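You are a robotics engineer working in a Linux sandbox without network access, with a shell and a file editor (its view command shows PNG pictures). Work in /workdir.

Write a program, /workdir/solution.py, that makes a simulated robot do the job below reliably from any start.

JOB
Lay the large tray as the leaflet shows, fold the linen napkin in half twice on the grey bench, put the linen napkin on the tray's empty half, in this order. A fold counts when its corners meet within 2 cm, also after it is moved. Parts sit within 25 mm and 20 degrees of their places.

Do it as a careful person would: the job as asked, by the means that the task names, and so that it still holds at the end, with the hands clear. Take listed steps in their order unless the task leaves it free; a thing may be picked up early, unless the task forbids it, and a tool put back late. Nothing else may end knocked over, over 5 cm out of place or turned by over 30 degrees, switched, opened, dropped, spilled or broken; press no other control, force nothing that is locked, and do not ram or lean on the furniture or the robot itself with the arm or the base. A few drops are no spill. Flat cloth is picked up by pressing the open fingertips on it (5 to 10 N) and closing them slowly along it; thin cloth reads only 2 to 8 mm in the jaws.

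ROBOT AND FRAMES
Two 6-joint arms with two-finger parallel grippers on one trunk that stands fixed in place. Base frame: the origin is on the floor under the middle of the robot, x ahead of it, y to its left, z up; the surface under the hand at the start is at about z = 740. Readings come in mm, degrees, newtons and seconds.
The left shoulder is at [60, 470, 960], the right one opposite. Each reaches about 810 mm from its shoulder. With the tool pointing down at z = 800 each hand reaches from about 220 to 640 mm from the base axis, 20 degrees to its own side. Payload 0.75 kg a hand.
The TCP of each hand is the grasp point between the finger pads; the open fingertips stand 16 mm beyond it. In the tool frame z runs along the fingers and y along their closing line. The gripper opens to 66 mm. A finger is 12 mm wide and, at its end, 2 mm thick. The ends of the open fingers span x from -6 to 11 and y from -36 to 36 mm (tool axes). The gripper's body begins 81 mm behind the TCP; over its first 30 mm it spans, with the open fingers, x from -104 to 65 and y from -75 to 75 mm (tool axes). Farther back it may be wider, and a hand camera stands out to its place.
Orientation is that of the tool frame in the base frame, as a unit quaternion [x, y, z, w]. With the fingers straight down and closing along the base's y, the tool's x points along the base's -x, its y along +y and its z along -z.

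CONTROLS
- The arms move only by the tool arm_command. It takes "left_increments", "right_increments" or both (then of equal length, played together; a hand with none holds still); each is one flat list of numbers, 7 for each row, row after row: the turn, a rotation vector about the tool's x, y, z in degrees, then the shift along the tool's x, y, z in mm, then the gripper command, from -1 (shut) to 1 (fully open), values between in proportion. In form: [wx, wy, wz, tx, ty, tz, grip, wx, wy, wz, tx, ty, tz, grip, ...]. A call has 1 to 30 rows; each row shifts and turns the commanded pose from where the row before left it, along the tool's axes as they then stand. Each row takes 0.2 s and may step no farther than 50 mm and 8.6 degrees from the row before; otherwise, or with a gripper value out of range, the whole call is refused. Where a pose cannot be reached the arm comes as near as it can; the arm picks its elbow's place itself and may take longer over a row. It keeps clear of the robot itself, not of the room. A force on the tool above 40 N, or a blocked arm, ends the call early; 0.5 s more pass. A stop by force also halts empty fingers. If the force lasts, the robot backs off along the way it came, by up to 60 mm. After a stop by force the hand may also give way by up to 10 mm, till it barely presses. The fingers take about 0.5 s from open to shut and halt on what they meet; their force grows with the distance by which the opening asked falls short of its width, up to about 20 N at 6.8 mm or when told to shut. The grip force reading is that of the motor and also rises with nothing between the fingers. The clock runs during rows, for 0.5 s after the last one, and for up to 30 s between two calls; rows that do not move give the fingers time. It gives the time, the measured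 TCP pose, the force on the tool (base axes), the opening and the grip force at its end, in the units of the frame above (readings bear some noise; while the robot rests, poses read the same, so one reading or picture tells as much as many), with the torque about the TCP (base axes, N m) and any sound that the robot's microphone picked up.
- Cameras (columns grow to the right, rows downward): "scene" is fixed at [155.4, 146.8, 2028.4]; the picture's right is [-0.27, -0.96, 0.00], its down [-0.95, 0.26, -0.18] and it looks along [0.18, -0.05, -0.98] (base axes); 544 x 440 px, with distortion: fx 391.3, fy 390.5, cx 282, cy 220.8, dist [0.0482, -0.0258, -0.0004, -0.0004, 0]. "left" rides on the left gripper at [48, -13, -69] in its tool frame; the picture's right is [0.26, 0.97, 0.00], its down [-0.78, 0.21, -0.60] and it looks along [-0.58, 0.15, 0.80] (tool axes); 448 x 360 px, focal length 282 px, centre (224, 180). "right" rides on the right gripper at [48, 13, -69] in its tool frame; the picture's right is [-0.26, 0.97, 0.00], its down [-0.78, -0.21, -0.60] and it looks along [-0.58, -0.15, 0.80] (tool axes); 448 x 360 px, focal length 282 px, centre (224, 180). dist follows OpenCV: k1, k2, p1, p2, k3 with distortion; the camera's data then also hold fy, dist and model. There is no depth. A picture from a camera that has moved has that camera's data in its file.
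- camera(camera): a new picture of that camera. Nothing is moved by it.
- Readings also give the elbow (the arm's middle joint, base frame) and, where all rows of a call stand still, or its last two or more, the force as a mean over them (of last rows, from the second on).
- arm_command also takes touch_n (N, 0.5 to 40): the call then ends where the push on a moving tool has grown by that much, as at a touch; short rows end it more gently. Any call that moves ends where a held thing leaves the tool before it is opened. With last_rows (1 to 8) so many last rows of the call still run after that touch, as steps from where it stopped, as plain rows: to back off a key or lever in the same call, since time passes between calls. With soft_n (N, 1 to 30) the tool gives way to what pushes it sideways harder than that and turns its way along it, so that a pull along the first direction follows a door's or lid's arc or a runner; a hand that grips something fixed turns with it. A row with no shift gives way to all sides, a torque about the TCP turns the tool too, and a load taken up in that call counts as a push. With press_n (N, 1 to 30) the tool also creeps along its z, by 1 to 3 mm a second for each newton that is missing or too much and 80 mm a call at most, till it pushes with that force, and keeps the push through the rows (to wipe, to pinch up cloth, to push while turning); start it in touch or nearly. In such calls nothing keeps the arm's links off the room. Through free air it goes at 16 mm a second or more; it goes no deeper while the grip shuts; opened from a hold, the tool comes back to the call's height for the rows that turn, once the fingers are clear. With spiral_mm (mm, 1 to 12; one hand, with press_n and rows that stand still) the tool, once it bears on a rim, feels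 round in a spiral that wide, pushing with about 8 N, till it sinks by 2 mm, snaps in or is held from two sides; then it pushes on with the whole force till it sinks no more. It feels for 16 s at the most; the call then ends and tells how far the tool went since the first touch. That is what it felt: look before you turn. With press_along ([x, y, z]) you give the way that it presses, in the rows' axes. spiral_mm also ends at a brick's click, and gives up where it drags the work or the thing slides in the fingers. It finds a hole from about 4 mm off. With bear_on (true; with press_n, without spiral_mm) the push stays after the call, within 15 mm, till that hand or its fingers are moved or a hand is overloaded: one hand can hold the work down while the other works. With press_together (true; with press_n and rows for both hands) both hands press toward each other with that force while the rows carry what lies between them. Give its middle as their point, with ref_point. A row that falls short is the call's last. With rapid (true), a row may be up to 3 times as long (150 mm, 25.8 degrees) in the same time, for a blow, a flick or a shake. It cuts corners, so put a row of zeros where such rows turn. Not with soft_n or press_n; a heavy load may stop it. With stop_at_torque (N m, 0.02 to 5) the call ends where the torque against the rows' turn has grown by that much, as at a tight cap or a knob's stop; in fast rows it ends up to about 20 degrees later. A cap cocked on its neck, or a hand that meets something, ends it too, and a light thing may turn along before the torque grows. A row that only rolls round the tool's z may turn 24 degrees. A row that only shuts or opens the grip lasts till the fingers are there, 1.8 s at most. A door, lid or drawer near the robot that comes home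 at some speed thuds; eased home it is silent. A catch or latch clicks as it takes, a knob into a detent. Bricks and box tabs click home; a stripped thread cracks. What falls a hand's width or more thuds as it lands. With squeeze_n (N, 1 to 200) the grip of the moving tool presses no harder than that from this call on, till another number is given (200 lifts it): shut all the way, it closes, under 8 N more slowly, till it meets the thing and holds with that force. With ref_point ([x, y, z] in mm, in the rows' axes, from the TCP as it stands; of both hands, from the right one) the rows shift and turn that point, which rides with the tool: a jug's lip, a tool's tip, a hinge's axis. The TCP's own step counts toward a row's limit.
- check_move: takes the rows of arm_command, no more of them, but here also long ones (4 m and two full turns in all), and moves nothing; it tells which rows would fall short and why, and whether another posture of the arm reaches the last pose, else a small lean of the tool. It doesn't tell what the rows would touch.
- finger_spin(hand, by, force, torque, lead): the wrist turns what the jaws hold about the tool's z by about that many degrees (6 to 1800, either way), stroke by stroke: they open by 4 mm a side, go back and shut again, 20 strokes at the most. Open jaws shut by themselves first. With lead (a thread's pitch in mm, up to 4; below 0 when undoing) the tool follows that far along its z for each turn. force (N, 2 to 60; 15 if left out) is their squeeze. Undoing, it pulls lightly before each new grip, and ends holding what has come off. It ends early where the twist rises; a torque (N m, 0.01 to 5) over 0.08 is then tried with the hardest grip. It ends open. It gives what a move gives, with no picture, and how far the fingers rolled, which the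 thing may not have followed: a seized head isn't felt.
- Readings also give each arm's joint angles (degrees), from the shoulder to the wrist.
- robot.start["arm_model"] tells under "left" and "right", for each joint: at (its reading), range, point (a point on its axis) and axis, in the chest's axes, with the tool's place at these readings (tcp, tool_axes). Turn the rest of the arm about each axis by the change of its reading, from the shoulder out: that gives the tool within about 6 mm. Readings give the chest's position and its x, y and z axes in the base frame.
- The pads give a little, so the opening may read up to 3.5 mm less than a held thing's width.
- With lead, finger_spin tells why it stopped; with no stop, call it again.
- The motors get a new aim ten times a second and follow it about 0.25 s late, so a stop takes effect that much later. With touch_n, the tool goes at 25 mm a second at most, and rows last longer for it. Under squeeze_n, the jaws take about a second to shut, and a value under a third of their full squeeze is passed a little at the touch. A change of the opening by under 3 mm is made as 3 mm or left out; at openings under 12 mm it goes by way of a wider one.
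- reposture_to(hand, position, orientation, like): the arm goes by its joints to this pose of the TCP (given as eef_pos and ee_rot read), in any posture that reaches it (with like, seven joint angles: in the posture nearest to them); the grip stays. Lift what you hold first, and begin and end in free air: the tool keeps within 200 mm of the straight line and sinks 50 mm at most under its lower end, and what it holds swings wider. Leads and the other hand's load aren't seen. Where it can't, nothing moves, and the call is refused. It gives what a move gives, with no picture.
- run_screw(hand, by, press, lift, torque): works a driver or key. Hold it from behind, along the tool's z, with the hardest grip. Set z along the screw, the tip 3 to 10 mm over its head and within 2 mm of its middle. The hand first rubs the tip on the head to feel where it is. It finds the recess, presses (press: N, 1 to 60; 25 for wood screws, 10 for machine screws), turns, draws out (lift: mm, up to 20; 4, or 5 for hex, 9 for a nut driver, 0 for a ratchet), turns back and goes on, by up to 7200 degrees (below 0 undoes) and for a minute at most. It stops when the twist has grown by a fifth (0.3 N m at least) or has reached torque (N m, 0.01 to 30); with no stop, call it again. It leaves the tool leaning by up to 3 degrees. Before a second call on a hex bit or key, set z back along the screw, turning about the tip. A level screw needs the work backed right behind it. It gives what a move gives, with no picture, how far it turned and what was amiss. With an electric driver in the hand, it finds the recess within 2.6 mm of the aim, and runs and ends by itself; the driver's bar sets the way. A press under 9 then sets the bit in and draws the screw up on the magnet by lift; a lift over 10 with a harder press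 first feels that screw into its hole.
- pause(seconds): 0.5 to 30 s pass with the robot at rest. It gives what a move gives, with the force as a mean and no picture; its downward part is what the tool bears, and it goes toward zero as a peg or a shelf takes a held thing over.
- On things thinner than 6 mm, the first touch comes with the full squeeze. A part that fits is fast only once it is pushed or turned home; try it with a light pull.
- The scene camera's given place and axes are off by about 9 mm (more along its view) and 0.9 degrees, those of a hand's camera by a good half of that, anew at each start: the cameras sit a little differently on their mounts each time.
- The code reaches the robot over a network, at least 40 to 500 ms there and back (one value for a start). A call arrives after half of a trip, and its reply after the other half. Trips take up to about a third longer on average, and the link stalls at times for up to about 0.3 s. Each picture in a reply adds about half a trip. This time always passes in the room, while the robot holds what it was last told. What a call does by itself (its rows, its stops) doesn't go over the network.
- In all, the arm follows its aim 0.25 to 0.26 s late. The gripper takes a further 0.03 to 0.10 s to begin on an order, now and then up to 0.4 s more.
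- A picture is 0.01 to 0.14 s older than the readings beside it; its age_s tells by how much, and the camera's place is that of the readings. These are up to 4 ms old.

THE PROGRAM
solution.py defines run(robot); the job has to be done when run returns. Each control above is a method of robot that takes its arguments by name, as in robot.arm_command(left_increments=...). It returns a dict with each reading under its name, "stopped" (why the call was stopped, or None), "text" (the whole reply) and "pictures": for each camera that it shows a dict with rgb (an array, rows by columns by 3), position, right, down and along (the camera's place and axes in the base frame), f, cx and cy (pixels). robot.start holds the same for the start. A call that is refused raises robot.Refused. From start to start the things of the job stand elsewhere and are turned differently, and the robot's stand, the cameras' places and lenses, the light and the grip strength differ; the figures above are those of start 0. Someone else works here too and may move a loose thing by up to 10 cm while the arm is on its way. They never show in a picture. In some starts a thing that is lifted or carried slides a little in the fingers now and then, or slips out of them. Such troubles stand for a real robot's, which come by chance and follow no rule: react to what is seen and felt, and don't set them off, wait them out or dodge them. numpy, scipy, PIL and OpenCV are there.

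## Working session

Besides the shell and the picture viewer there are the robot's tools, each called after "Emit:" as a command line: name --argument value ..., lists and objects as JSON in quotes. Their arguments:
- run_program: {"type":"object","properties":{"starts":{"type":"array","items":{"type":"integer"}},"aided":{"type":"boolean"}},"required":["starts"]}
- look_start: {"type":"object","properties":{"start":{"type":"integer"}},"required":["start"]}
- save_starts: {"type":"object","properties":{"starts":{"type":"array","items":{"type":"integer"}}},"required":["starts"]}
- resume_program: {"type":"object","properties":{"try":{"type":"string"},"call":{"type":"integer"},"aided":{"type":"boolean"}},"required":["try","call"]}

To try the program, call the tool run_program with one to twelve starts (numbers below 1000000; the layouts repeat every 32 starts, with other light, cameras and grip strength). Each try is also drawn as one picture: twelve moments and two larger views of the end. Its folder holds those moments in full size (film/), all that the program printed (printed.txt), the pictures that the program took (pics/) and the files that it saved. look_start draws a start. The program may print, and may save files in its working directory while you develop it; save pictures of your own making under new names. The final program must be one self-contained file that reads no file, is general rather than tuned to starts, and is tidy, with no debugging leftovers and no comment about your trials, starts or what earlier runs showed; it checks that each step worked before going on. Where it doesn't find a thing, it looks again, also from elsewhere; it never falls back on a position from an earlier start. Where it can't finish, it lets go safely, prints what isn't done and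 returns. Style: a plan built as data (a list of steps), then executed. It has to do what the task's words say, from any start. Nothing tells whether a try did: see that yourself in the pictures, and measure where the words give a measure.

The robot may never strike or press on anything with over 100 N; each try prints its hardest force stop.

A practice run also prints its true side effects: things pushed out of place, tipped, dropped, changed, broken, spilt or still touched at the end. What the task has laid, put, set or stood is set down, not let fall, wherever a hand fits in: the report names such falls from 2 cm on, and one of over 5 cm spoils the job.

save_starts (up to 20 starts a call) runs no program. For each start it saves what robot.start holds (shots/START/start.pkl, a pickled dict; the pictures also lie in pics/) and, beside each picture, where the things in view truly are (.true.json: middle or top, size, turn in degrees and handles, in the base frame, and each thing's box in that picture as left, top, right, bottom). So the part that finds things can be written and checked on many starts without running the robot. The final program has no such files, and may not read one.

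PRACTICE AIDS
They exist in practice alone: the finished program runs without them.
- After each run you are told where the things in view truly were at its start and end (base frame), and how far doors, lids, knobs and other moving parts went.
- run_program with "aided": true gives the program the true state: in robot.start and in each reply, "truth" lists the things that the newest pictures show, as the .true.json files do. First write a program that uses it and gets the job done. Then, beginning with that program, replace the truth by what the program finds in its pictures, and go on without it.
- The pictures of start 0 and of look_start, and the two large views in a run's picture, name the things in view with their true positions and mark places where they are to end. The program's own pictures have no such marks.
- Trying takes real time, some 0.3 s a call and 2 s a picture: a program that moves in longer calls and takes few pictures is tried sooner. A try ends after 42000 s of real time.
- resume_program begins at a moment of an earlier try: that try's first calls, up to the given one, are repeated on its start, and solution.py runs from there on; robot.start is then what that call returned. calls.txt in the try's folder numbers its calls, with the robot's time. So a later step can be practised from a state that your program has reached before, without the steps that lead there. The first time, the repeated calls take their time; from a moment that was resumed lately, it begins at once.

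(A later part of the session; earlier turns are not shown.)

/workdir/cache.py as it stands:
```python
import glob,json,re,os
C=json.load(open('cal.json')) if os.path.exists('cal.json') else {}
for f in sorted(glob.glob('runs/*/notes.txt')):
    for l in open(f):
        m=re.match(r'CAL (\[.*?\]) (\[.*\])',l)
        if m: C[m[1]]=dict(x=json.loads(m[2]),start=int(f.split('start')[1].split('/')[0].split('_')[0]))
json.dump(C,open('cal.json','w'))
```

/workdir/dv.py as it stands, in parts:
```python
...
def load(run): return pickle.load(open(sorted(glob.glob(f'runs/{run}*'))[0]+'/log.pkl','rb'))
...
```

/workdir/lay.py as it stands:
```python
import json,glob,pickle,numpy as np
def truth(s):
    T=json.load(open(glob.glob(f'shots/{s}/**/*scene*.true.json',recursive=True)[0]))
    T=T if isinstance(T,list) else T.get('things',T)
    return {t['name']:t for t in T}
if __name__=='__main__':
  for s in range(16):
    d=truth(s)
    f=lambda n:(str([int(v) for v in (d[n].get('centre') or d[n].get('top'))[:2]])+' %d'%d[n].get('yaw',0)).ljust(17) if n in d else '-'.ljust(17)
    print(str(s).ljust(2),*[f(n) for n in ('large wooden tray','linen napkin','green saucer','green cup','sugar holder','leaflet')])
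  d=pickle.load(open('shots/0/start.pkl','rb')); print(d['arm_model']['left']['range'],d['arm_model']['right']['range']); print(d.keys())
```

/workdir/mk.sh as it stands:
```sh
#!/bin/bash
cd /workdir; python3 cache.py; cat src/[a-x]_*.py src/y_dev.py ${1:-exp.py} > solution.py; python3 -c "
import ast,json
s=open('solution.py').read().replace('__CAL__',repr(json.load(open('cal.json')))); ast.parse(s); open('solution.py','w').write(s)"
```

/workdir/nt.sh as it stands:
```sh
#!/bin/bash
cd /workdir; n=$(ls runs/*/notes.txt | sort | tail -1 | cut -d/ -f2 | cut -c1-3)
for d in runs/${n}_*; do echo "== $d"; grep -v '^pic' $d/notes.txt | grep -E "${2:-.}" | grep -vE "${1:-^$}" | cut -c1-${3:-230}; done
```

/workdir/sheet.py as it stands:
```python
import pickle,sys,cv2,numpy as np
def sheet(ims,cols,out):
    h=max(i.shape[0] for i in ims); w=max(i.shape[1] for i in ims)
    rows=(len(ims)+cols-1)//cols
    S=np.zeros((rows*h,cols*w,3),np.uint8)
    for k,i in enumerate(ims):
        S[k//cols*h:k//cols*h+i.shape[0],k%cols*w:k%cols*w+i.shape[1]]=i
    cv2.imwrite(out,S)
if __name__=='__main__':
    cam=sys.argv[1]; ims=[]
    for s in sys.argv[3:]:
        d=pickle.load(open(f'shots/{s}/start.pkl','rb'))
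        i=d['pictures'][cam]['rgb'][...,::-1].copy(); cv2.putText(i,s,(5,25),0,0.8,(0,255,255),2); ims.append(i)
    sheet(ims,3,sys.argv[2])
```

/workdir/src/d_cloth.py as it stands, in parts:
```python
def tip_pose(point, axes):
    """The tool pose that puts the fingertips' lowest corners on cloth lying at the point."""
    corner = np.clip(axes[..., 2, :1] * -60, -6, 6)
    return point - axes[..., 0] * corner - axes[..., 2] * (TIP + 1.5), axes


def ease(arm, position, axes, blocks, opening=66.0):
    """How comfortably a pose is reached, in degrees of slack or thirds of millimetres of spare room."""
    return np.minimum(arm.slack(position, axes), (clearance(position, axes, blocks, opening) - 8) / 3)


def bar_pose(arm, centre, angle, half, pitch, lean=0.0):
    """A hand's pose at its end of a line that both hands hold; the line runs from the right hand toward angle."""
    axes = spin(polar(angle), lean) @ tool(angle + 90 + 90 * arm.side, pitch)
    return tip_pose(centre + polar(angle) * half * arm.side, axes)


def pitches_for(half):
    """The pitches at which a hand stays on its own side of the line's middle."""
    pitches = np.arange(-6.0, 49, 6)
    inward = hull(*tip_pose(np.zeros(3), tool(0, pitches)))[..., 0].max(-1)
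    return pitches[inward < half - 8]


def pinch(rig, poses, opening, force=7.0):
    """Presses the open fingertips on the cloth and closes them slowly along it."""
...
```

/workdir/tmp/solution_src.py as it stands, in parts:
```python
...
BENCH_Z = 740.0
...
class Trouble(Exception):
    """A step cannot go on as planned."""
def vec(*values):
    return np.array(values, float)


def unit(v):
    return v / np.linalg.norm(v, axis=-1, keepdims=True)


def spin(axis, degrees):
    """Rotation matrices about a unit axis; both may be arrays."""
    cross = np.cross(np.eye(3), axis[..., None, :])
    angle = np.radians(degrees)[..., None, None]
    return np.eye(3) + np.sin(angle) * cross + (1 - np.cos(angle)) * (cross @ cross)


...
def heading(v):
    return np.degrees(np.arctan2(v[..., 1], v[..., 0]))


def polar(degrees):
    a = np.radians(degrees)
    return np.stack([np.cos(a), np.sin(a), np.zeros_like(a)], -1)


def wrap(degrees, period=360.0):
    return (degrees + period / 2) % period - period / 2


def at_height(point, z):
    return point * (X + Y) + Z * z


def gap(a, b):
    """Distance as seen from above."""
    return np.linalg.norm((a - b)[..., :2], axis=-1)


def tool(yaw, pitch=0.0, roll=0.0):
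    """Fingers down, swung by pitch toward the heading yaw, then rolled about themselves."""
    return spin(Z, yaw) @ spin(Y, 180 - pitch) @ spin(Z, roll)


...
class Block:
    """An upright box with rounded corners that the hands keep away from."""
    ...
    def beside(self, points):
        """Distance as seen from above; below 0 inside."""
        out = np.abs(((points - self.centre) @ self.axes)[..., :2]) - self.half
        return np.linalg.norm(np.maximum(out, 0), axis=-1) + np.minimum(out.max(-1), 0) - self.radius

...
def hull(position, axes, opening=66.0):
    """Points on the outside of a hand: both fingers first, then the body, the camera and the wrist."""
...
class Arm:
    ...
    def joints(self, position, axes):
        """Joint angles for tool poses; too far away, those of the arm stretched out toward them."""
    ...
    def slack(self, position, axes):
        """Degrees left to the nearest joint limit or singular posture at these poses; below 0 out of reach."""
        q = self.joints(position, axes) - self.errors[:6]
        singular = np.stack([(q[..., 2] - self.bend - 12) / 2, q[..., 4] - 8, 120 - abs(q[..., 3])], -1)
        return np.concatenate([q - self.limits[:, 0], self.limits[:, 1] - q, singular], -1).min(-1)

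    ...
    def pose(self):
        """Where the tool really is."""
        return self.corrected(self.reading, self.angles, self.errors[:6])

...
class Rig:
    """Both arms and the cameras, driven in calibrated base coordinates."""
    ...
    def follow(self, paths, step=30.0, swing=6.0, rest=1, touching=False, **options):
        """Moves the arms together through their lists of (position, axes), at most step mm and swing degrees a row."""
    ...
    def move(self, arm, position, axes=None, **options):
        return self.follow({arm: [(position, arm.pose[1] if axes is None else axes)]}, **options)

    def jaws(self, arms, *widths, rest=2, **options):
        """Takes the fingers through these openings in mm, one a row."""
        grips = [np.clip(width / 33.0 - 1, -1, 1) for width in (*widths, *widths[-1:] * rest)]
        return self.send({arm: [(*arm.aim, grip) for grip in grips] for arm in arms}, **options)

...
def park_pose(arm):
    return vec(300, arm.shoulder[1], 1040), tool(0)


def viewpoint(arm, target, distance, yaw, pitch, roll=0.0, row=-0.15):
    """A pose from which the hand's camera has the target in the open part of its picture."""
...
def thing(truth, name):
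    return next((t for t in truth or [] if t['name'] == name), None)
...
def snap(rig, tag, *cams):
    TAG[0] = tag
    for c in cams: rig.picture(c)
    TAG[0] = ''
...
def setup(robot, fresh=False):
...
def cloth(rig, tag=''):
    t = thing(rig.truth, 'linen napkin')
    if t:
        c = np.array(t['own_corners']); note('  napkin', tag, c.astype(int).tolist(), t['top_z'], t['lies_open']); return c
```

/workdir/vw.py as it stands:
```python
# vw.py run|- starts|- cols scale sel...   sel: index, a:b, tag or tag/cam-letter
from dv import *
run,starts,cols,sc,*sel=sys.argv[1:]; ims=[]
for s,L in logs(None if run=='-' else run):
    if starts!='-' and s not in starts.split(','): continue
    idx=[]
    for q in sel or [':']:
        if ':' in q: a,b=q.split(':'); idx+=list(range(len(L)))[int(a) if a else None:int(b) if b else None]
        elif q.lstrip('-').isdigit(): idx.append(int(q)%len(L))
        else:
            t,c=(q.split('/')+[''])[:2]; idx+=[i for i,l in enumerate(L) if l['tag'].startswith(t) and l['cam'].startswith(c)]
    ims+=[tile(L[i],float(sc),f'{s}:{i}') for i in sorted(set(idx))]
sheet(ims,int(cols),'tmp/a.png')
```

```bash
cd /workdir; ./nt.sh 'napkin  ' . 200;  python3 vw.py - - 6 0.7 laid end
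```

```text
== runs/014_start1
variant 30 15 0 30 5 28
pinch left level -0.08 slide [ 6.2 -4.2  0. ] w 1.7 None
pinch right level -0.38 slide [ 2.4  3.2 -0.1] w 1.7 None
free [(122, 127), (120, 125)]
slope 0.25 step 8 top-bottom [10. -4.  0.] [ 9. -4.  2.] len [116.4 106.4 115.4 126.4] None
slope 1.0 step 12 top-bottom [ 9. -4.  0.] [ 7. -4.  2.] len [116. 109. 116. 125.] None
slope 0.5 step 16 top-bottom [ 9. -3.  0.] [ 8. -3.  0.] len [114. 105. 113. 123.] None
slope 0.25 step 28 top-bottom [ 8. -3.  0.] [ 8. -3.  0.] len [113.4 105.4 113.4 121.4] None
slope 0.5 step 8 top-bottom [ 9. -2.  0.] [ 9. -2.  0.] len [116. 106. 115. 125.] None
slope 0.25 step 16 top-bottom [ 8. -3.  0.] [ 8. -3.  1.] len [113.4 108.4 116.4 121.4] None
  napkin end [[454, 88, 740], [450, -192, 740], [457, -195, 740], [462, 85, 740]] 760.0 0.48
RESULT [ 8. -3.  0.] [ 7. -3.  0.]
== runs/014_start129
variant 30 15 -5 38 8 10
pinch left level -0.49 slide [ 2.8 -0.5 -0.4] w 1.8 None
pinch right level -0.97 slide [ 1.7  0.4 -1.2] w 1.8 None
free [(123, 120), (125, 115)]
slope 0.25 step 8 top-bottom [-3. -3.  1.] [-8. -2.  1.] len [123. 120. 112. 120.] None
slope 1.0 step 12 top-bottom [-3. -2.  1.] [-5. -2.  1.] len [122. 117. 112. 119.] None
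slope 0.5 step 16 top-bottom [-5. -1.  1.] [-4. -1.  1.] len [121. 117. 113. 116.] None
slope 0.25 step 28 top-bottom [-5. -1.  1.] [-4. -1.  3.] len [125. 119. 115. 120.] None
slope 0.5 step 8 top-bottom [-5. -1.  1.] [-2.  0.  3.] len [118. 118. 116. 113.] None
slope 0.25 step 16 top-bottom [-9. -1.  1.] [-5.  0.  2.] len [116. 117. 112. 107.] None
  napkin end [[459, 90, 740], [460, -190, 740], [454, -191, 744], [451, 89, 741]] 754.0 0.47
RESULT [-8. -1.  1.] [-6. -1.  4.]
== runs/014_start161
variant 26 12 8 0 4 30
pinch left level -0.31 slide [ 2.6 -2.5 -1.3] w 1.5 None
pinch right level -0.71 slide [ 2.3  2.2 -0.6] w 1.5 None
free [(124, 126), (126, 128)]
slope 0.25 step 8 top-bottom [12. -3.  0.] [ 5. -3.  1.] len [84. 93. 98. 96.] None
slope 1.0 step 12 top-bottom [11. -1.  0.] [ 7. -1.  1.] len [106. 108. 115. 117.] None
slope 0.5 step 16 top-bottom [11. -1.  0.] [ 9. -1.  1.] len [103. 105. 114. 114.] None
slope 0.25 step 28 top-bottom [12. -1.  0.] [10. -1.  0.] len [100.  95. 105. 112.] None
slope 0.5 step 8 top-bottom [11. -1.  0.] [ 9. -1.  0.] len [101. 104. 113. 112.] None
slope 0.25 step 16 top-bottom [13. -1.  0.] [11. -1.  0.] len [ 94.  90. 101. 107.] None
  napkin end [[426, 92, 740], [411, -187, 740], [421, -189, 740], [438, 90, 740]] 764.0 0.43
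RESULT [12. -2.  0.] [10. -2.  0.]
== runs/014_start33
variant 30 9 0 30 25 0
pinch left level -0.2 slide [ 4.2 -3.3  0.5] w 1.6 None
pinch right level -1.0 slide [ 2.8 -0.5 -0.9] w 0.0 None
pinch right level -0.43 slide [ 6.2  2.3 -1. ] w 2.0 None
free [(123, 123), (118, 109)]
slope 0.25 step 8 top-bottom [ 2. -4.  7.] [212. -33.   0.] len [ 87.4 -15.6 196.4  89.4] None
slope 1.0 step 12 top-bottom [  3. -17.  18.] [212. -36.   0.] len [ 83. -17. 195.  86.] None
slope 0.5 step 16 top-bottom [  4. -28.  32.] [216. -22.   0.] len [ 76. -14. 202.  80.] None
slope 0.25 step 28 top-bottom [ 42. -48.  38.] [214.  20.   0.] len [ 45.4   6.4 220.4  87.4] None
slope 0.5 step 8 top-bottom [ 38. -49.  38.] [218.  -1.   0.] len [ 50.  -8. 210.  88.] None
slope 0.25 step 16 top-bottom [ 71. -56.  18.] [210.  40.   1.] len [ 35.4  14.4 224.4 106.4] None
  napkin end [[390, 171, 763], [371, -81, 740], [581, -41, 740], [467, 112, 765]] 776.0 0.48
RESULT [ 77. -59.   2.] [210.  40.   0.]
== runs/014_start65
variant 24 15 4 15 5 28
pinch left level -0.48 slide [ 1.6 -2.5 -1. ] w 0.0 None
pinch right level -0.23 slide [ 5.5  4.2 -0.6] w 1.4 None
pinch left level 0.03 slide [ 5.8 -3.1 -1. ] w 1.7 None
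free [(115, 100), (126, 130)]
slope 0.25 step 8 top-bottom [-8.  6.  1.] [8. 7. 1.] len [102. 100. 108.  94.] None
slope 1.0 step 12 top-bottom [-11.   4.   1.] [0. 5. 2.] len [107. 110. 110.  96.] None
slope 0.5 step 16 top-bottom [-12.   4.   2.] [0. 4. 1.] len [108. 111. 111.  96.] None
slope 0.25 step 28 top-bottom [-3.  2.  1.] [-2.  2.  1.] len [100. 110. 108.  97.] None
slope 0.5 step 8 top-bottom [-10.   3.   0.] [-2.  3.  1.] len [109. 111. 109.  99.] None
slope 0.25 step 16 top-bottom [ 8. -2.  2.] [-2. -3.  1.] len [ 89. 109. 107.  97.] None
  napkin end [[429, 96, 742], [447, -184, 740], [445, -183, 741], [426, 96, 742]] 755.0 0.41
RESULT [-3.  0.  0.] [-2.  1.  1.]
== runs/014_start97
variant 24 9 4 15 25 0
pinch left level -0.7 slide [ 1.5 -2.1 -1.4] w 1.0 None
pinch right level -0.36 slide [ 5.2  2.9 -0.7] w 1.2 None
free [(128, 122), (122, 127)]
slope 0.25 step 8 top-bottom [11.  7.  8.] [ 1. 10.  0.] len [ 93.8  81.8  82.8 104.8] None
slope 1.0 step 12 top-bottom [-3.  4.  6.] [-11.   6.   0.] len [112. 111. 100. 109.] None
slope 0.5 step 16 top-bottom [1. 6. 7.] [-11.   8.   0.] len [115. 101.  90. 116.] None
slope 0.25 step 28 top-bottom [6. 5. 5.] [-13.   8.   1.] len [ 97.8  91.8  78.8 103.8] None
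slope 0.5 step 8 top-bottom [-2.  9.  4.] [-10.  12.   1.] len [116.  96.  86. 114.] None
slope 0.25 step 16 top-bottom [7. 7. 3.] [-10.  10.   1.] len [ 93.8  77.8  67.8 100.8] None
  napkin end [[447, 80, 740], [433, -200, 740], [423, -189, 741], [452, 87, 745]] 767.0 0.41
RESULT [5. 7. 5.] [-10.  11.   1.]
```

View /workdir/tmp/a.png

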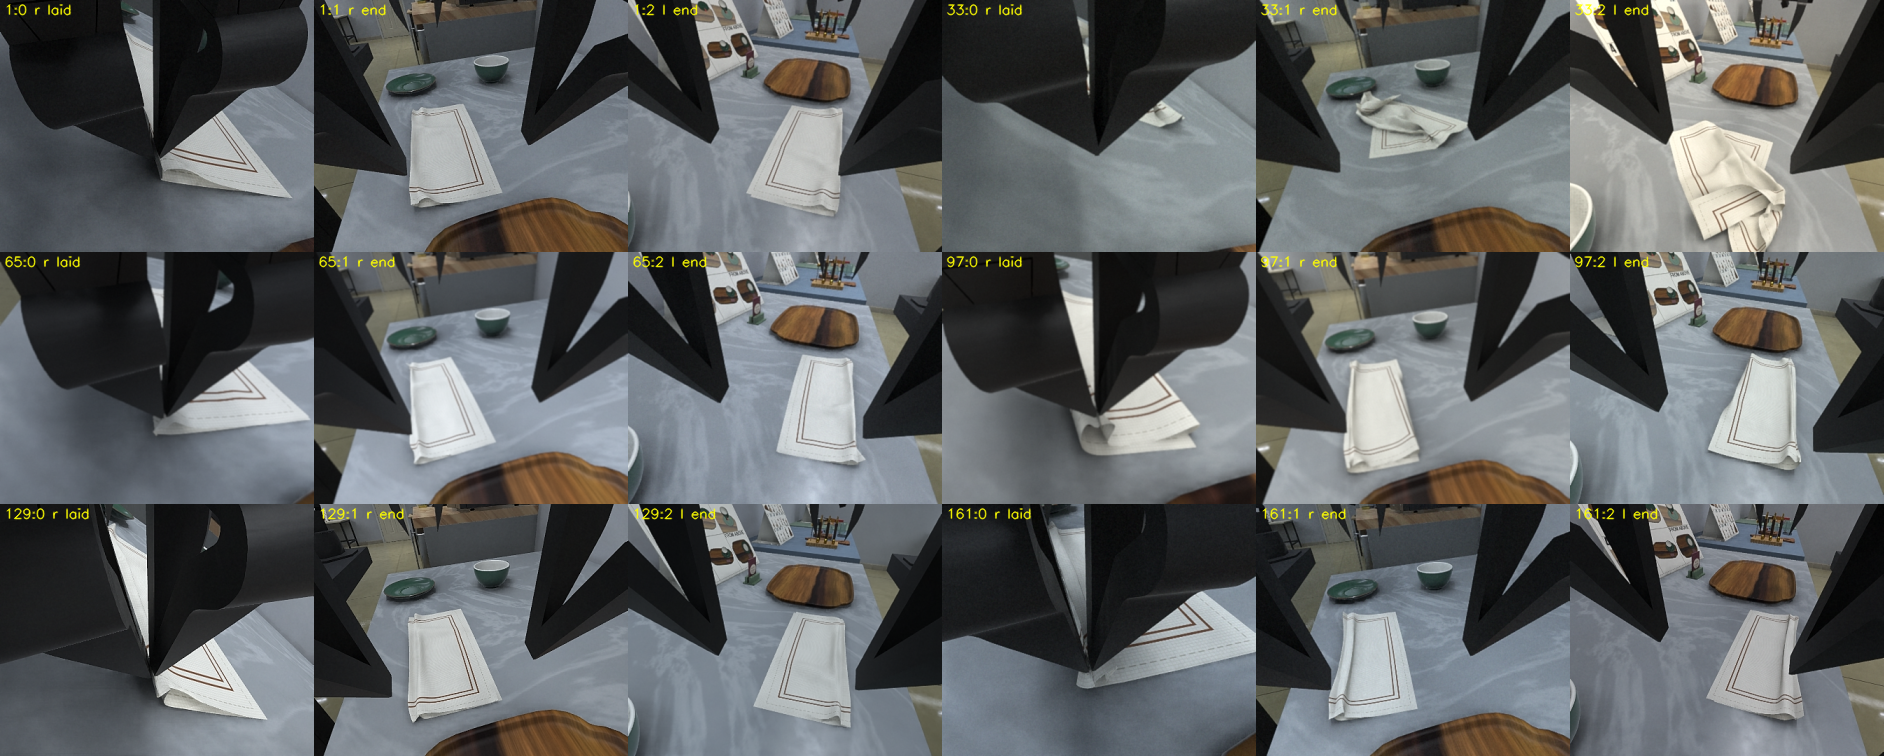

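```bash
cd /workdir
cat >> src/d_cloth.py <<'E'
HANG, RUN_OUT, SWEEP = 135.0, 150.0, 25.0


def best_pitch(arm, keys, half, blocks):
    """For each candidate, the pitch at which a hand takes all of its key poses best, and how well it does."""
    pitches = pitches_for(half)
    worst = np.min([ease(arm, *bar_pose(arm, centre[..., None, :], angle[..., None], half, pitches, lean[..., None]), blocks, 20)
                    for centre, angle, lean in keys], axis=0)
    return pitches[(np.minimum(worst, ENOUGH) - np.abs(pitches - 12) / 50).argmax(-1)], worst.max(-1)


ENOUGH = 5.0


def plan_lay(rig, centre, angle, half, blocks, front, prospect):
    """Where and how to lay down what hangs from both hands: the fold's middle, its heading, the lean and the pitches."""
    xs, ys, angles, leans = np.meshgrid(np.arange(300, 560, 20.0), np.arange(-200, 300, 25.0), angle + np.arange(-75, 76, 15),
                                        vec(-30, -20, 20, 30))
    ends, angles, leans = np.stack([xs, ys, np.full_like(xs, BENCH_Z)], -1).reshape(-1, 3), angles.ravel(), leans.ravel()
    ahead = polar(angles - 90 * np.sign(leans))
    area = np.stack([ends + ahead * forward + polar(angles) * side * (half + 20)
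                     for forward in np.linspace(-RUN_OUT, SWEEP, 4) for side in np.linspace(-1, 1, 7)], 1)
    free = np.min([area[..., 0] - front] + [block.beside(area) for block in blocks], axis=(0, 2)) > 10
    cost = np.abs(angles - angle) / 100 + gap(ends - ahead * 70, centre) / 300 + (30 - np.abs(leans)) / 8
    keys = [(ends - ahead * RUN_OUT + Z * HANG, angles, leans / 4), (ends + ahead * SWEEP + Z * 5, angles, leans)]
    for arm in rig.arms:
        free &= np.min([arm.slack(*bar_pose(arm, c[:, None], a[:, None], half, pitches_for(half), lean[:, None]))
                        for c, a, lean in keys], axis=0).max(-1) > 1
    index = np.flatnonzero(free)
    if not len(index):
        raise Trouble("there is no room to lay the napkin down")
    pitches, eases = zip(*[best_pitch(arm, [[k[index] for k in key] for key in keys], half, blocks) for arm in rig.arms])
    next_ease, next_cost = prospect(ends[index], angles[index], ahead[index])
    worst = np.min([*eases, next_ease], axis=0)
    best = np.argmax(np.minimum(worst, ENOUGH) - cost[index] - next_cost)
    note("plan", len(index), ends[index[best]], angles[index[best]], leans[index[best]], [p[best] for p in pitches], "ease", np.array([e[best] for e in (*eases, next_ease)]))
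    if worst[best] < 0:
        raise Trouble("the hands cannot lay the napkin down anywhere")
    return ends[index[best]], angles[index[best]], leans[index[best]], dict(zip(rig.arms, (p[best] for p in pitches)))
E
cat > t6.py <<'E'
from dv import *
from lay import truth
import types
d=pickle.load(open('shots/1/start.pkl','rb'))
rig=Rig(types.SimpleNamespace(start=d))
def note(*a): print('   ',*[np.round(x,1) if isinstance(x,(np.ndarray,float,list)) else x for x in a])
import dv; dv.note=note
for tx,ty,nx,ny,yaw in [(390,-165,343,234,0),(440,-165,450,230,8),(390,-265,380,130,-8),(440,-315,450,50,0),(390,-365,386,16,5),(440,-415,450,-50,0),(390,-415,375,-53,0),(440,-465,489,-82,-10),(440,-515,450,-150,0)]:
    blocks=[Block(vec(tx,ty,0),0,(266,381),756,70),Block(vec(tx+33,ty-88,0),0,(150,150),822,75),Block(vec(tx+190,ty+150,0),0,(70,70),765,30),Block(vec(tx+390,ty+50,0),0,(193,420),1005)]
    front=tx-190; c0=vec(nx,ny,740); a0=np.array(90.+yaw)
    print(tx,ty,'pinch',[np.round(best_pitch(a,[(c0,a0,np.array(0.))],124,blocks),1).tolist() for a in rig.arms])
    def prospect(ends,angles,ahead):
        mid=ends-ahead*56; ang=heading(-ahead)
        e=np.min([best_pitch(a,[(mid,ang,0*ang)],46,blocks)[1] for a in rig.arms],0)
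        return e,0
    t=time.time()
    try:
        c1,a1,lean,p=plan_lay(rig,c0,a0,124,blocks,front,prospect)
        ahead=polar(a1-90*np.sign(lean))
        def prospect2(ends,angles,ahead):
            C=ends-polar(angles)*46; lead=heading(ahead-polar(angles))
            return np.full(len(ends),9.),np.abs(wrap(lead+80))/60+np.abs(C[:,1]-(ty+230))/150
        plan_lay(rig,c1-ahead*56,heading(-ahead),46,blocks,front,prospect2)
    except Trouble as e: print(e)
    print('    t %.1f'%(time.time()-t))
E
python3 t6.py
```

```text
390 -165 pinch [[12.0, 24.2], [24.0, 8.2]]
    plan 121 [420. 225. 740.] 75.0 30.0 [12. 36.] ease [ 14.   -2.8 -11.6]
the hands cannot lay the napkin down anywhere
    t 0.5
440 -165 pinch [[12.0, 26.2], [6.0, -9.0]]
    plan 58 [380. 275. 740.] 68.0 -30.0 [12. 36.] ease [ 12.9  -7.5 -11.6]
the hands cannot lay the napkin down anywhere
    t 0.4
390 -265 pinch [[12.0, 26.2], [12.0, 15.0]]
    plan 375 [340. 125. 740.] 97.0 -20.0 [-6. 36.] ease [-1.1 -0.5 -5.6]
the hands cannot lay the napkin down anywhere
    t 0.7
440 -315 pinch [[12.0, 24.9], [12.0, 7.8]]
    plan 281 [340. 100. 740.] 105.0 -20.0 [ 6. 42.] ease [-5.8 -0.8  1. ]
the hands cannot lay the napkin down anywhere
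    t 0.6
390 -365 pinch [[12.0, 26.2], [12.0, 12.1]]
    plan 609 [320. 100. 740.] 95.0 -20.0 [12. 12.] ease [-4.6 -0.6 -4. ]
the hands cannot lay the napkin down anywhere
    t 1.0
440 -415 pinch [[12.0, 19.2], [12.0, 7.8]]
    plan 454 [340. 100. 740.] 105.0 -20.0 [ 6. 42.] ease [-5.8  1.7  1. ]
the hands cannot lay the napkin down anywhere
    t 0.8
390 -415 pinch [[12.0, 23.5], [12.0, 7.5]]
    plan 757 [400. -50. 740.] 75.0 20.0 [36. -6.] ease [ 4.4  4.8 -5.8]
the hands cannot lay the napkin down anywhere
    t 1.2
440 -465 pinch [[24.0, 7.2], [12.0, 12.3]]
    plan 532 [320. 100. 740.] 95.0 -20.0 [12. 12.] ease [-4.6 -0.6 -4. ]
the hands cannot lay the napkin down anywhere
    t 0.9
440 -515 pinch [[18.0, 10.4], [12.0, 7.8]]
    plan 596 [ 420. -100.  740.] 90.0 30.0 [36. 12.] ease [ 2.6 11.6 -6.1]
the hands cannot lay the napkin down anywhere
    t 1.0
```

```bash
cd /workdir && cat > t7.py <<'E'
from dv import *
import types
d=pickle.load(open('shots/1/start.pkl','rb'))
rig=Rig(types.SimpleNamespace(start=d))
xs=np.arange(280,541,20.); ys=np.arange(250,-201,-50.)
def table(title,f):
    print(title); print('     '+' '.join('%3d'%x for x in xs))
    for y in ys:
        c=np.stack([xs,xs*0+y,xs*0+740],-1); print('%4d '%y+' '.join('%3d'%v if v>=0 else '  .' for v in f(c)))
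for ang in (90,70,50,30):
    table(f'fold2 pinch angle {ang}',lambda c:np.min([best_pitch(a,[(c,xs*0+ang,xs*0)],46,[])[1] for a in rig.arms],0))
for ang,lean in ((90,-25),(90,25),(110,-25),(125,-25),(55,25)):
    ah=polar(ang-90*np.sign(lean))
    table(f'fold1 lay {ang} {lean}',lambda c:np.min([best_pitch(a,[(c-ah*150+Z*135,xs*0+ang,xs*0+lean/4),(c+ah*25+Z*5,xs*0+ang,xs*0+lean)],124,[])[1] for a in rig.arms],0))
E
python3 t7.py | grep -v '^ *-\?[0-9]*\( *\.\)*$'
```

```text
fold2 pinch angle 90
     280 300 320 340 360 380 400 420 440 460 480 500 520 540
 250   2   0   0   .   .   .   .   .   .   .   .   .   .   .
 200   4   7   7   5   3   1   0   .   .   .   .   .   .   .
 150   4   7   7   7   7   7   7   4   2   0   .   .   .   .
 100   4   7   7   7   7   7   7   7   7   7   3   0   .   .
  50   4   7   7   7   7   7   7   7   7   7   7   7   3   0
   0   4   7   7   7   7   7   7   7   7   7   7   7   7   7
 -50   4   7   7   7   7   7   7   7   7   7   7   7   3   0
-100   4   7   7   7   7   7   7   7   7   7   3   0   .   .
-150   4   7   7   7   7   7   7   4   2   0   .   .   .   .
-200   4   7   7   5   3   1   0   .   .   .   .   .   .   .
fold2 pinch angle 70
     280 300 320 340 360 380 400 420 440 460 480 500 520 540
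 250   .   .   1   0   0   .   .   .   .   .   .   .   .   .
 200   .   .   2   7   7   4   3   2   0   .   .   .   .   .
 150   .   .   2   7   7   7   7   7   7   5   3   0   .   .
 100   .   .   0   2   4   7   7   7   7   7   7   7   4   3
  50   .   .   .   .   2   3   5   7   7   7   7   7   3   .
   0   .   .   0   1   2   3   5   7   7   7   6   0   .   .
 -50   .   .   .   .   6   6   7   7   6   2   .   .   .   .
-100   .   .   .   .   4   7   5   1   .   .   .   .   .   .
-150   .   .   .   .   3   .   .   .   .   .   .   .   .   .
fold2 pinch angle 50
     280 300 320 340 360 380 400 420 440 460 480 500 520 540
 200   .   .   .   .   5   3   3   1   0   .   .   .   .   .
 150   .   .   .   .   5   7   7   7   7   6   3   3   .   .
 100   .   .   .   .   5   7   7   7   7   7   3   .   .   .
  50   .   .   .   .   2   1   1   2   3   1   .   .   .   .
fold2 pinch angle 30
     280 300 320 340 360 380 400 420 440 460 480 500 520 540
 150   .   .   .   .   .   3   6   4   3   .   .   .   .   .
 100   .   .   .   .   .   3   7   2   .   .   .   .   .   .
  50   .   .   .   .   .   3   .   .   .   .   .   .   .   .
fold1 lay 90 -25
     280 300 320 340 360 380 400 420 440 460 480 500 520 540
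 100   .   .   .   .   5   1   .   .   .   .   .   .   .   .
  50   .   .   .   .   5   8   4   .   .   .   .   .   .   .
   0   .   .   .   .   6  12   8   7   .   0   1   .   .   .
 -50   .   .   .   .   5   8   4   .   .   .   .   .   .   .
-100   .   .   .   .   5   1   .   .   .   .   .   .   .   .
fold1 lay 90 25
     280 300 320 340 360 380 400 420 440 460 480 500 520 540
 250   3   0   0   .   .   .   .   .   .   .   .   .   .   .
 200   7   6   5   3   0   0   .   .   .   .   .   .   .   .
 150   8   7   7   7   6   3   2   0   .   .   .   .   .   .
 100   8   8   8   8   8   8   6   3   2   .   .   .   .   .
  50   8   8   8   8   9   8   9   8   6   3   0   .   .   .
   0   8   8   8   8   9   9  13  12   9   6   3   0   .   .
 -50   8   8   8   8   9   8   9   8   6   3   0   .   .   .
-100   8   8   8   8   8   8   6   3   2   .   .   .   .   .
-150   8   7   7   7   6   3   2   0   .   .   .   .   .   .
-200   7   6   5   3   0   0   .   .   .   .   .   .   .   .
fold1 lay 110 -25
     280 300 320 340 360 380 400 420 440 460 480 500 520 540
 -50   .   .   .   .   .   .   0   .   .   .   .   .   .   .
-100   .   .   .   .   .   .   4   .   .   .   .   .   .   .
-150   .   .   .   .   .   .   3   5   .   .   .   .   .   .
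-200   .   .   .   .   .   .   0   1   3   .   .   .   .   .
fold1 lay 125 -25
     280 300 320 340 360 380 400 420 440 460 480 500 520 540
fold1 lay 55 25
     280 300 320 340 360 380 400 420 440 460 480 500 520 540
 250   .   .   .   1   0   0   0   0   0   0   .   .   .   .
 200   .   .   4   7   6   6   6   6   1   .   .   .   .   .
 150   0   4   8   8   8   8   5   .   .   .   .   .   .   .
 100   2   7   8   8   7   1   .   .   .   .   .   .   .   .
  50   2   7   8   4   .   .   .   .   .   .   .   .   .   .
   0   2   5   0   .   .   .   .   .   .   .   .   .   .   .
 -50   1   .   .   .   .   .   .   .   .   .   .   .   .   .
```

```bash
cd /workdir
cat >> src/d_cloth.py <<'E'


def tilted(arm, point, yaw, tilt):
    """Axes with the fingers down at this yaw, then swung by tilt away from the arm's shoulder."""
    return spin(np.cross(polar(heading(point - arm.shoulder)), Z), tilt) @ tool(yaw)


def slide_paths(rig, centre, angle, half, end, rotation, blocks):
    """Poses for two fingertips that shift and turn flat cloth, and how well the hands take them."""
    t = np.linspace(0, 1, 13)[:, None]
    yaws, tilts = (v.ravel() for v in np.meshgrid(np.arange(0, 360, 20.0), vec(0, 10, 20, 30)))
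    paths, worst = {}, np.inf
    for arm in rig.arms:
        points = (centre + (end - centre) * t + polar(angle + rotation * t[:, 0]) * half * arm.side)[:, None]
        positions, axes = tip_pose(points, tilted(arm, points, yaws + rotation * t, tilts))
        inward = ((hull(positions, axes, 0) - points[..., None, :]) @ polar(angle + rotation * t)[..., None])[..., 0] * -arm.side
        eases = np.minimum(ease(arm, positions, axes, blocks, 0), (half - 8 - inward.max(-1)) / 3).min(0)
        eases[np.abs(np.diff(arm.joints(positions, axes), axis=0)).max((0, 2)) > 60] = -99
        roll = np.abs(arm.joints(positions[0], axes[0])[:, 5] - arm.angles[5])
        best = np.argmax(np.minimum(eases, ENOUGH) - tilts / 30 - roll / 200)
        paths[arm], worst = list(zip(positions[:, best], axes[:, best])), min(worst, eases[best])
        note("slide", arm.name, yaws[best], tilts[best], eases[best])
    return paths, worst


def slide(rig, paths, force=3.0):
    for arm in paths:
        arm.grip = -1.0
    for height, step in ((60, 30), (12, 12), (-1, 5)):
        rig.follow({arm: [(path[0][0] + Z * height, path[0][1])] for arm, path in paths.items()}, step=step, touching=height < 0)
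    if force > 0:
        rig.follow({arm: [(p - Z, r) for p, r in path[1:]] for arm, path in paths.items()}, step=15, touching=True, press_n=force)
    else:
        rig.follow({arm: [(p + Z * force, r) for p, r in path] for arm, path in paths.items()}, step=15, touching=True)
    note("slid", [(arm.pose[0] - path[-1][0], arm.force) for arm, path in paths.items()], rig.reply["stopped"])
    rig.follow({arm: [(arm.pose[0] + Z * 60, arm.pose[1])] for arm in paths}, step=15)
E
cat > exp.py <<'E'
A = np.array
def fold(rig, tag, c0, a0, half, plan, opening, blocks):
    c1, a1, lean, P1 = plan
    d = polar(a1 - 90 * np.sign(lean)); hang = 140 - opening / 2 + 10
    top = c1 - d * RUN_OUT + Z * hang
    P0 = {a: best_pitch(a, [(c0, A(a0), A(0.))], half, blocks) for a in rig.arms}
    note(tag, 'pitches', A(list(P0.values())).ravel())
    if min(p[1] for p in P0.values()) < 0: raise Trouble('pinch')
    rig.follow({a: [bar_pose(a, c0 + Z * 90, a0, max(half + 30, 130), P0[a][0])] for a in rig.arms})
    todo = list(rig.arms)
    for k in range(3):
        held = pinch(rig, {a: bar_pose(a, c0, a0, half, P0[a][0]) for a in todo}, opening)
        snap(rig, tag + 'shut', *[a.name for a in todo])
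        todo = [a for a in todo if a not in held]
        if not todo: break
        rig.follow({a: [(a.pose[0] + Z * 30, a.pose[1])] for a in todo})
    cloth(rig, 'pinched')
    def at(c, angle, l, t): return {a: bar_pose(a, c, angle, half - 2, P0[a][0] + (P1[a] - P0[a][0]) * t, l) for a in rig.arms}
    def go(keys, **o): return rig.follow({a: [k[a] for k in keys] for a in rig.arms}, **o)
    go([at(c0 + Z * 25, a0, 0, 0)], step=10)
    if min(a.width for a in rig.arms) < 0.8: raise Trouble('lost %s' % [a.width for a in rig.arms])
    ts = np.linspace(0, 1, 5)[1:]
    go([at(c0 + Z * 25 + (top - c0 - Z * 25) * t, a0 + (a1 - a0) * t, lean / 4 * t, t) for t in ts], step=18, rest=3)
    snap(rig, tag + 'hang', 'right'); note([a.width for a in rig.arms], rig.reply['stopped'])
    go([at(top + d * 35 - Z * 20, a1, lean / 3, 1), at(c1 - d * 8 + Z * 10, a1, lean, 1), at(c1 + Z * 5, a1, lean, 1)], step=14)
    snap(rig, tag + 'laid', 'right'); note([(a.width, a.pose[0] - at(c1 + Z * 5, a1, lean, 1)[a][0]) for a in rig.arms], rig.reply['stopped'])
    rig.jaws(rig.arms, 14); go([at(c1 + d * SWEEP + Z * 5, a1, lean, 1), at(c1 + d * SWEEP + Z * 80, a1, lean / 2, 1)], step=10)
    return view(rig, tag + 'end', c1 - d * 60), d
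def view(rig, tag, c):
    rig.left.grip = rig.right.grip = 1
    rig.follow({a: [bar_pose(a, at_height(c, 910), 90, 210, 15)] for a in rig.arms}, rest=2); snap(rig, tag, 'left', 'right')
    return cloth(rig, tag)
@dev
def run(robot):
    rig = setup(robot)
    variant = [1, 33, 65, 97, 129, 161].index(rig.start_no)
    rig.follow({a: [(vec(400, a.side * 250, 960), tool(-a.side * 60))] for a in rig.arms})
    c = cloth(rig); front = 250
    blocks = [Block(vec(440, -415, 0), 0, (266, 381), 756, 70), Block(vec(337, 254, 0), 0, (153, 153), 761, 76), Block(vec(594, 213, 0), 0, (140, 140), 803, 70)]
    force, open2, in_spine, in_free, lift = [(3, 30, 22, 18, 25), (-4, 40, 22, 18, 45), (6, 36, 28, 18, 70), (3, 36, 16, 22, 25), (-7, 30, 28, 22, 45), (1.5, 44, 22, 22, 70)][variant]
    note('variant', force, open2, in_spine, in_free, lift)
    c0, a0 = c.mean(0), heading(c[0] - c[1])
    plan = plan_lay(rig, c0, a0, 124, blocks, front, lambda e, a, d: (e[:, 0] * 0 + 9, (d[:, 0] < 0) * (3 if variant % 2 else -3)))
    c, d = fold(rig, '1', c0, a0, 124, plan, 30, blocks)
    note('RESULT1', c[3] - c[0], c[2] - c[1])
    angle = heading(c[0] + c[3] - c[1] - c[2]); sign = np.sign(plan[2]); d = polar(angle - 90 * sign)
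    centre = at_height(c.mean(0), 741) + d * 62
    paths, worst = slide_paths(rig, centre, angle, 112, vec(405, -10, 741), wrap(-90 - heading(d)), blocks)
    if worst < 0: raise Trouble('slide')
    slide(rig, paths, force); c = view(rig, 'slid', vec(405, -10, 740)); note('RESULT_slid', c[3] - c[0], c[2] - c[1])
    d = polar(heading(c[0] + c[3] - c[1] - c[2]) - 90 * sign); free = at_height(c.mean(0), 741)
    P, Q = free + d * (130 - in_spine), free + d * in_free
    c0, a0, half = (P + Q) / 2, heading(Q - P), gap(P, Q) / 2
    plan = plan_lay(rig, c0, a0, half, blocks, front, lambda e, a, d: (e[:, 0] * 0 + 9, (d[:, 0] < 0) * 3))
    c, d = fold(rig, '2', c0, a0, half, plan, open2, blocks)
    note('RESULT2', np.linalg.norm(c[:, None] - c, axis=2).max(), (c - c.mean(0)).ravel())
    rig.move(rig.left, *park_pose(rig.left))
    a = rig.right; lead = unit(d - polar(plan[1])); grip = at_height(c.mean(0), 742) + d * 105 - polar(plan[1]) * 105
    yaw = heading(lead) + 90
    rig.move(a, *tip_pose(grip + Z * 80, tool(yaw, 10)))
    for k in range(2):
        held = pinch(rig, {a: tip_pose(grip, tool(yaw, 10))}, 36); snap(rig, '3shut', 'right')
        if held: break
        rig.move(a, a.pose[0] + Z * 30)
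    end = vec(440 + 52, -332 - 52, 748); via = end - X * 105
    keys = [(grip + Z * 15 + lead * 5, yaw), (vec(430, -170, 740 + lift), yaw - 30), (vec(400, -260, 748 + lift), yaw - 45), (via + Z * lift * 0.8, yaw - 45), (end - X * 30 + Z * 14, yaw - 15), (end + Z * 7, yaw)]
    for i, (p, y) in enumerate(keys):
        rig.move(a, *tip_pose(p, tool(y, 10)), step=14, rest=0)
        if i in (2, 3): snap(rig, f'3drag{i}', 'right')
    note('w', a.width); rig.jaws([a], 16); rig.move(a, a.pose[0] + Z * 60, step=12); a.grip = 1
    rig.move(a, *viewpoint(a, vec(440, -332, 748), 260, 20, 10), rest=2); snap(rig, '3end', 'right'); c = cloth(rig, 'final')
    note('RESULT3', np.linalg.norm(c[:, None] - c, axis=2).max(), thing(rig.truth, 'linen napkin')['centre'])
E
./mk.sh
```

```text
(no output)
```

Emit:
run_program --starts '[1,33,65,97,129,161]' --aided true

```text
start 1: the program ran to its end; ended at 50 s after 24 calls; force stops 0; side effects: linen napkin is still touched; picture: runs/015_start1/film.png
truly, at the start (base frame, mm): green saucer middle [337.0, 254.0, 751.0], turned -117.0 degrees; green cup middle [594.0, 213.0, 771.0], turned 32.0 degrees; sugar sachet middle [635.0, -357.0, 781.0], turned -95.0 degrees; linen napkin middle [450.0, -50.0, 740.0], its own corners [[305.0, 85.0, 740.0], [315.0, -195.0, 740.0], [595.0, -185.0, 740.0], [585.0, 95.0, 740.0]], 100% lying open; grey bench top [610.0, -150.0, 740.0], turned -90.0 degrees; tray's empty half top [440.0, -332.0, 748.0], turned -90.0 degrees; microwave timer dial middle [600.0, 827.0, 1007.0], turned to 0.0 degrees (shut 0.0, open 300.0); microwave power dial middle [600.0, 827.0, 1104.0], turned to 180.0 degrees (shut 0.0, open 180.0); large wooden tray middle [440.0, -415.0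, 748.0], turned -90.0 degrees; sugar holder middle [635.0, -357.0, 752.0], turned -95.0 degrees; leaflet middle [806.0, -377.0, 873.0], turned -96.0 degrees
truly, at the end (base frame, mm): green saucer middle [337.0, 254.0, 751.0], turned -117.0 degrees; green cup middle [594.0, 213.0, 771.0], turned 32.0 degrees; sugar sachet middle [635.0, -357.0, 781.0], turned -95.0 degrees; linen napkin middle [436.0, -48.0, 742.0], its own corners [[478.0, 100.0, 740.0], [515.0, -176.0, 740.0], [523.0, -178.0, 741.0], [476.0, 98.0, 741.0]], 44% lying open; grey bench top [610.0, -150.0, 740.0], turned -90.0 degrees; tray's empty half top [440.0, -332.0, 748.0], turned -90.0 degrees; large wooden tray middle [440.0, -415.0, 748.0], turned -90.0 degrees; sugar holder middle [635.0, -357.0, 752.0], turned -95.0 degrees
truly, parts that move: microwave timer dial turns from 0 (shut) to 300 (open) degrees: 0 at the start, 0 to 0 on the way, 0 at the end; microwave power dial turns from 0 (shut) to 180 (open) degrees: 180 at the start, 180 to 180 on the way, 180 at the end
CRASH ~~~~~~~~~~~~~~~~~~~~~~^^^^^^^^^^^^^^^^^^^^^^^^^
           ~~~~~~~~~~~~^^
Refused: row 1 steps farther than a row can; nothing moved

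start 33: the program ran to its end; ended at 100 s after 58 calls; force stops 0; side effects: linen napkin is still touched; picture: runs/015_start33/film.png
truly, at the start (base frame, mm): green saucer middle [337.0, 254.0, 751.0], turned -117.0 degrees; green cup middle [594.0, 213.0, 771.0], turned 32.0 degrees; sugar sachet middle [635.0, -357.0, 781.0], turned -95.0 degrees; linen napkin middle [450.0, -50.0, 740.0], its own corners [[305.0, 85.0, 740.0], [315.0, -195.0, 740.0], [595.0, -185.0, 740.0], [585.0, 95.0, 740.0]], 100% lying open; grey bench top [610.0, -150.0, 740.0], turned -90.0 degrees; tray's empty half top [440.0, -332.0, 748.0], turned -90.0 degrees; large wooden tray middle [440.0, -415.0, 748.0], turned -90.0 degrees; sugar holder middle [635.0, -357.0, 752.0], turned -95.0 degrees; leaflet middle [806.0, -377.0, 873.0], turned -96.0 degrees
truly, at the end (base frame, mm): green saucer middle [337.0, 254.0, 751.0], turned -117.0 degrees; green cup middle [594.0, 213.0, 771.0], turned 32.0 degrees; sugar sachet middle [635.0, -357.0, 781.0], turned -95.0 degrees; linen napkin middle [412.0, 22.0, 746.0], its own corners [[505.0, 107.0, 742.0], [319.0, 103.0, 740.0], [294.0, 69.0, 741.0], [534.0, 25.0, 740.0]], 32% lying open; grey bench top [610.0, -150.0, 740.0], turned -90.0 degrees; large wooden tray middle [440.0, -415.0, 748.0], turned -90.0 degrees; sugar holder middle [635.0, -357.0, 752.0], turned -95.0 degrees
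CRASH ^^^^^^^^^^^^^^^^^^^^^^^
  File "solution.py", line 653, in fold
    if min(a.width for a in rig.arms) < 0.8: raise Trouble('lost %s' % [a.width for a in rig.arms])
                                             ^^^^^^^^^^^^^^^^^^^^^^^^^^^^^^^^^^^^^^^^^^^^^^^^^^^^^^
<run_path>.Trouble: lost [1.7, 0.0]

start 65: the program ran to its end; ended at 50 s after 24 calls; force stops 0; side effects: linen napkin is still touched; picture: runs/015_start65/film.png
truly, at the start (base frame, mm): green saucer middle [337.0, 254.0, 751.0], turned -117.0 degrees; green cup middle [594.0, 213.0, 771.0], turned 32.0 degrees; sugar sachet middle [635.0, -357.0, 781.0], turned -95.0 degrees; linen napkin middle [450.0, -50.0, 740.0], its own corners [[305.0, 85.0, 740.0], [315.0, -195.0, 740.0], [595.0, -185.0, 740.0], [585.0, 95.0, 740.0]], 100% lying open; grey bench top [610.0, -150.0, 740.0], turned -90.0 degrees; tray's empty half top [440.0, -332.0, 748.0], turned -90.0 degrees; large wooden tray middle [440.0, -415.0, 748.0], turned -90.0 degrees; sugar holder middle [635.0, -357.0, 752.0], turned -95.0 degrees
truly, at the end (base frame, mm): green saucer middle [337.0, 254.0, 751.0], turned -117.0 degrees; green cup middle [594.0, 213.0, 771.0], turned 32.0 degrees; sugar sachet middle [635.0, -357.0, 781.0], turned -95.0 degrees; linen napkin middle [427.0, -48.0, 742.0], its own corners [[481.0, 95.0, 740.0], [508.0, -181.0, 740.0], [503.0, -178.0, 741.0], [467.0, 97.0, 742.0]], 46% lying open; grey bench top [610.0, -150.0, 740.0], turned -90.0 degrees; tray's empty half top [440.0, -332.0, 748.0], turned -90.0 degrees; large wooden tray middle [440.0, -415.0, 748.0], turned -90.0 degrees; sugar holder middle [635.0, -357.0, 752.0], turned -95.0 degrees
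CRASH ~~~~~~~~~~~~~~~~~~~~~~^^^^^^^^^^^^^^^^^^^^^^^^^
           ~~~~~~~~~~~~^^
Refused: row 1 steps farther than a row can; nothing moved

start 97: the program ran to its end; ended at 46 s after 24 calls; force stops 0; side effects: linen napkin is still touched; picture: runs/015_start97/film.png
truly, at the start (base frame, mm): green saucer middle [337.0, 254.0, 751.0], turned -117.0 degrees; green cup middle [594.0, 213.0, 771.0], turned 32.0 degrees; sugar sachet middle [635.0, -357.0, 781.0], turned -95.0 degrees; linen napkin middle [450.0, -50.0, 740.0], its own corners [[305.0, 85.0, 740.0], [315.0, -195.0, 740.0], [595.0, -185.0, 740.0], [585.0, 95.0, 740.0]], 100% lying open; grey bench top [610.0, -150.0, 740.0], turned -90.0 degrees; tray's empty half top [440.0, -332.0, 748.0], turned -90.0 degrees
truly, at the end (base frame, mm): green saucer middle [337.0, 254.0, 751.0], turned -117.0 degrees; green cup middle [594.0, 213.0, 771.0], turned 32.0 degrees; sugar sachet middle [635.0, -357.0, 781.0], turned -95.0 degrees; linen napkin middle [372.0, -49.0, 742.0], its own corners [[303.0, 92.0, 740.0], [303.0, -188.0, 740.0], [312.0, -188.0, 740.0], [313.0, 91.0, 740.0]], 50% lying open; grey bench top [610.0, -150.0, 740.0], turned -90.0 degrees; tray's empty half top [440.0, -332.0, 748.0], turned -90.0 degrees; large wooden tray middle [440.0, -415.0, 748.0], turned -90.0 degrees; sugar holder middle [635.0, -357.0, 752.0], turned -95.0 degrees
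CRASH ~~~~~~~~~~~~~~~~~~~~~~^^^^^^^^^^^^^^^^^^^^^^^^^
           ~~~~~~~~~~~~^^
Refused: row 1 steps farther than a row can; nothing moved

start 129: the program ran to its end; ended at 50 s after 28 calls; force stops 0; side effects: none; picture: runs/015_start129/film.png
truly, at the start (base frame, mm): green saucer middle [337.0, 254.0, 751.0], turned -117.0 degrees; green cup middle [594.0, 213.0, 771.0], turned 32.0 degrees; sugar sachet middle [635.0, -357.0, 781.0], turned -95.0 degrees; linen napkin middle [450.0, -50.0, 740.0], its own corners [[305.0, 85.0, 740.0], [315.0, -195.0, 740.0], [595.0, -185.0, 740.0], [585.0, 95.0, 740.0]], 100% lying open; grey bench top [610.0, -150.0, 740.0], turned -90.0 degrees; tray's empty half top [440.0, -332.0, 748.0], turned -90.0 degrees; large wooden tray middle [440.0, -415.0, 748.0], turned -90.0 degrees; sugar holder middle [635.0, -357.0, 752.0], turned -95.0 degrees
truly, at the end (base frame, mm): green saucer middle [337.0, 254.0, 751.0], turned -117.0 degrees; green cup middle [594.0, 213.0, 771.0], turned 32.0 degrees; sugar sachet middle [635.0, -357.0, 781.0], turned -95.0 degrees; linen napkin middle [430.0, -53.0, 741.0], its own corners [[489.0, 91.0, 740.0], [501.0, -189.0, 740.0], [499.0, -192.0, 741.0], [490.0, 88.0, 741.0]], 47% lying open; grey bench top [610.0, -150.0, 740.0], turned -90.0 degrees; tray's empty half top [440.0, -332.0, 748.0], turned -90.0 degrees; large wooden tray middle [440.0, -415.0, 748.0], turned -90.0 degrees; sugar holder middle [635.0, -357.0, 752.0], turned -95.0 degrees
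CRASH  '2', c0, a0, half, plan, open2, blocks)
           ~~~~^^^^^^^^^^^^^^^^^^^^^^^^^^^^^^^^^^^^^^^^^^^^^
  File "solution.py", line 640, in fold
    if min(p[1] for p in P0.values()) < 0: raise Trouble('pinch')
                                           ^^^^^^^^^^^^^^^^^^^^^^
<run_path>.Trouble: pinch

start 161: the program ran to its end; ended at 51 s after 24 calls; force stops 0; side effects: linen napkin is still touched; picture: runs/015_start161/film.png
truly, at the start (base frame, mm): green saucer middle [337.0, 254.0, 751.0], turned -117.0 degrees; green cup middle [594.0, 213.0, 771.0], turned 32.0 degrees; sugar sachet middle [635.0, -357.0, 781.0], turned -95.0 degrees; linen napkin middle [450.0, -50.0, 740.0], its own corners [[305.0, 85.0, 740.0], [315.0, -195.0, 740.0], [595.0, -185.0, 740.0], [585.0, 95.0, 740.0]], 100% lying open; grey bench top [610.0, -150.0, 740.0], turned -90.0 degrees; tray's empty half top [440.0, -332.0, 748.0], turned -90.0 degrees; large wooden tray middle [440.0, -415.0, 748.0], turned -90.0 degrees; sugar holder middle [635.0, -357.0, 752.0], turned -95.0 degrees
truly, at the end (base frame, mm): green saucer middle [330.0, 263.0, 751.0], turned -116.0 degrees; green cup middle [594.0, 213.0, 771.0], turned 32.0 degrees; sugar sachet middle [635.0, -357.0, 781.0], turned -95.0 degrees; linen napkin middle [361.0, 15.0, 751.0], its own corners [[329.0, 142.0, 741.0], [283.0, -119.0, 749.0], [477.0, 15.0, 740.0], [374.0, 149.0, 740.0]], 49% lying open; grey bench top [610.0, -150.0, 740.0], turned -90.0 degrees; tray's empty half top [440.0, -332.0, 748.0], turned -90.0 degrees; large wooden tray middle [440.0, -415.0, 748.0], turned -90.0 degrees; sugar holder middle [635.0, -357.0, 752.0], turned -95.0 degrees
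CRASH ~~~~~~~~~~~~~~~~~~~~~~^^^^^^^^^^^^^^^^^^^^^^^^^
           ~~~~~~~~~~~~^^
Refused: row 1 steps farther than a row can; nothing moved
```

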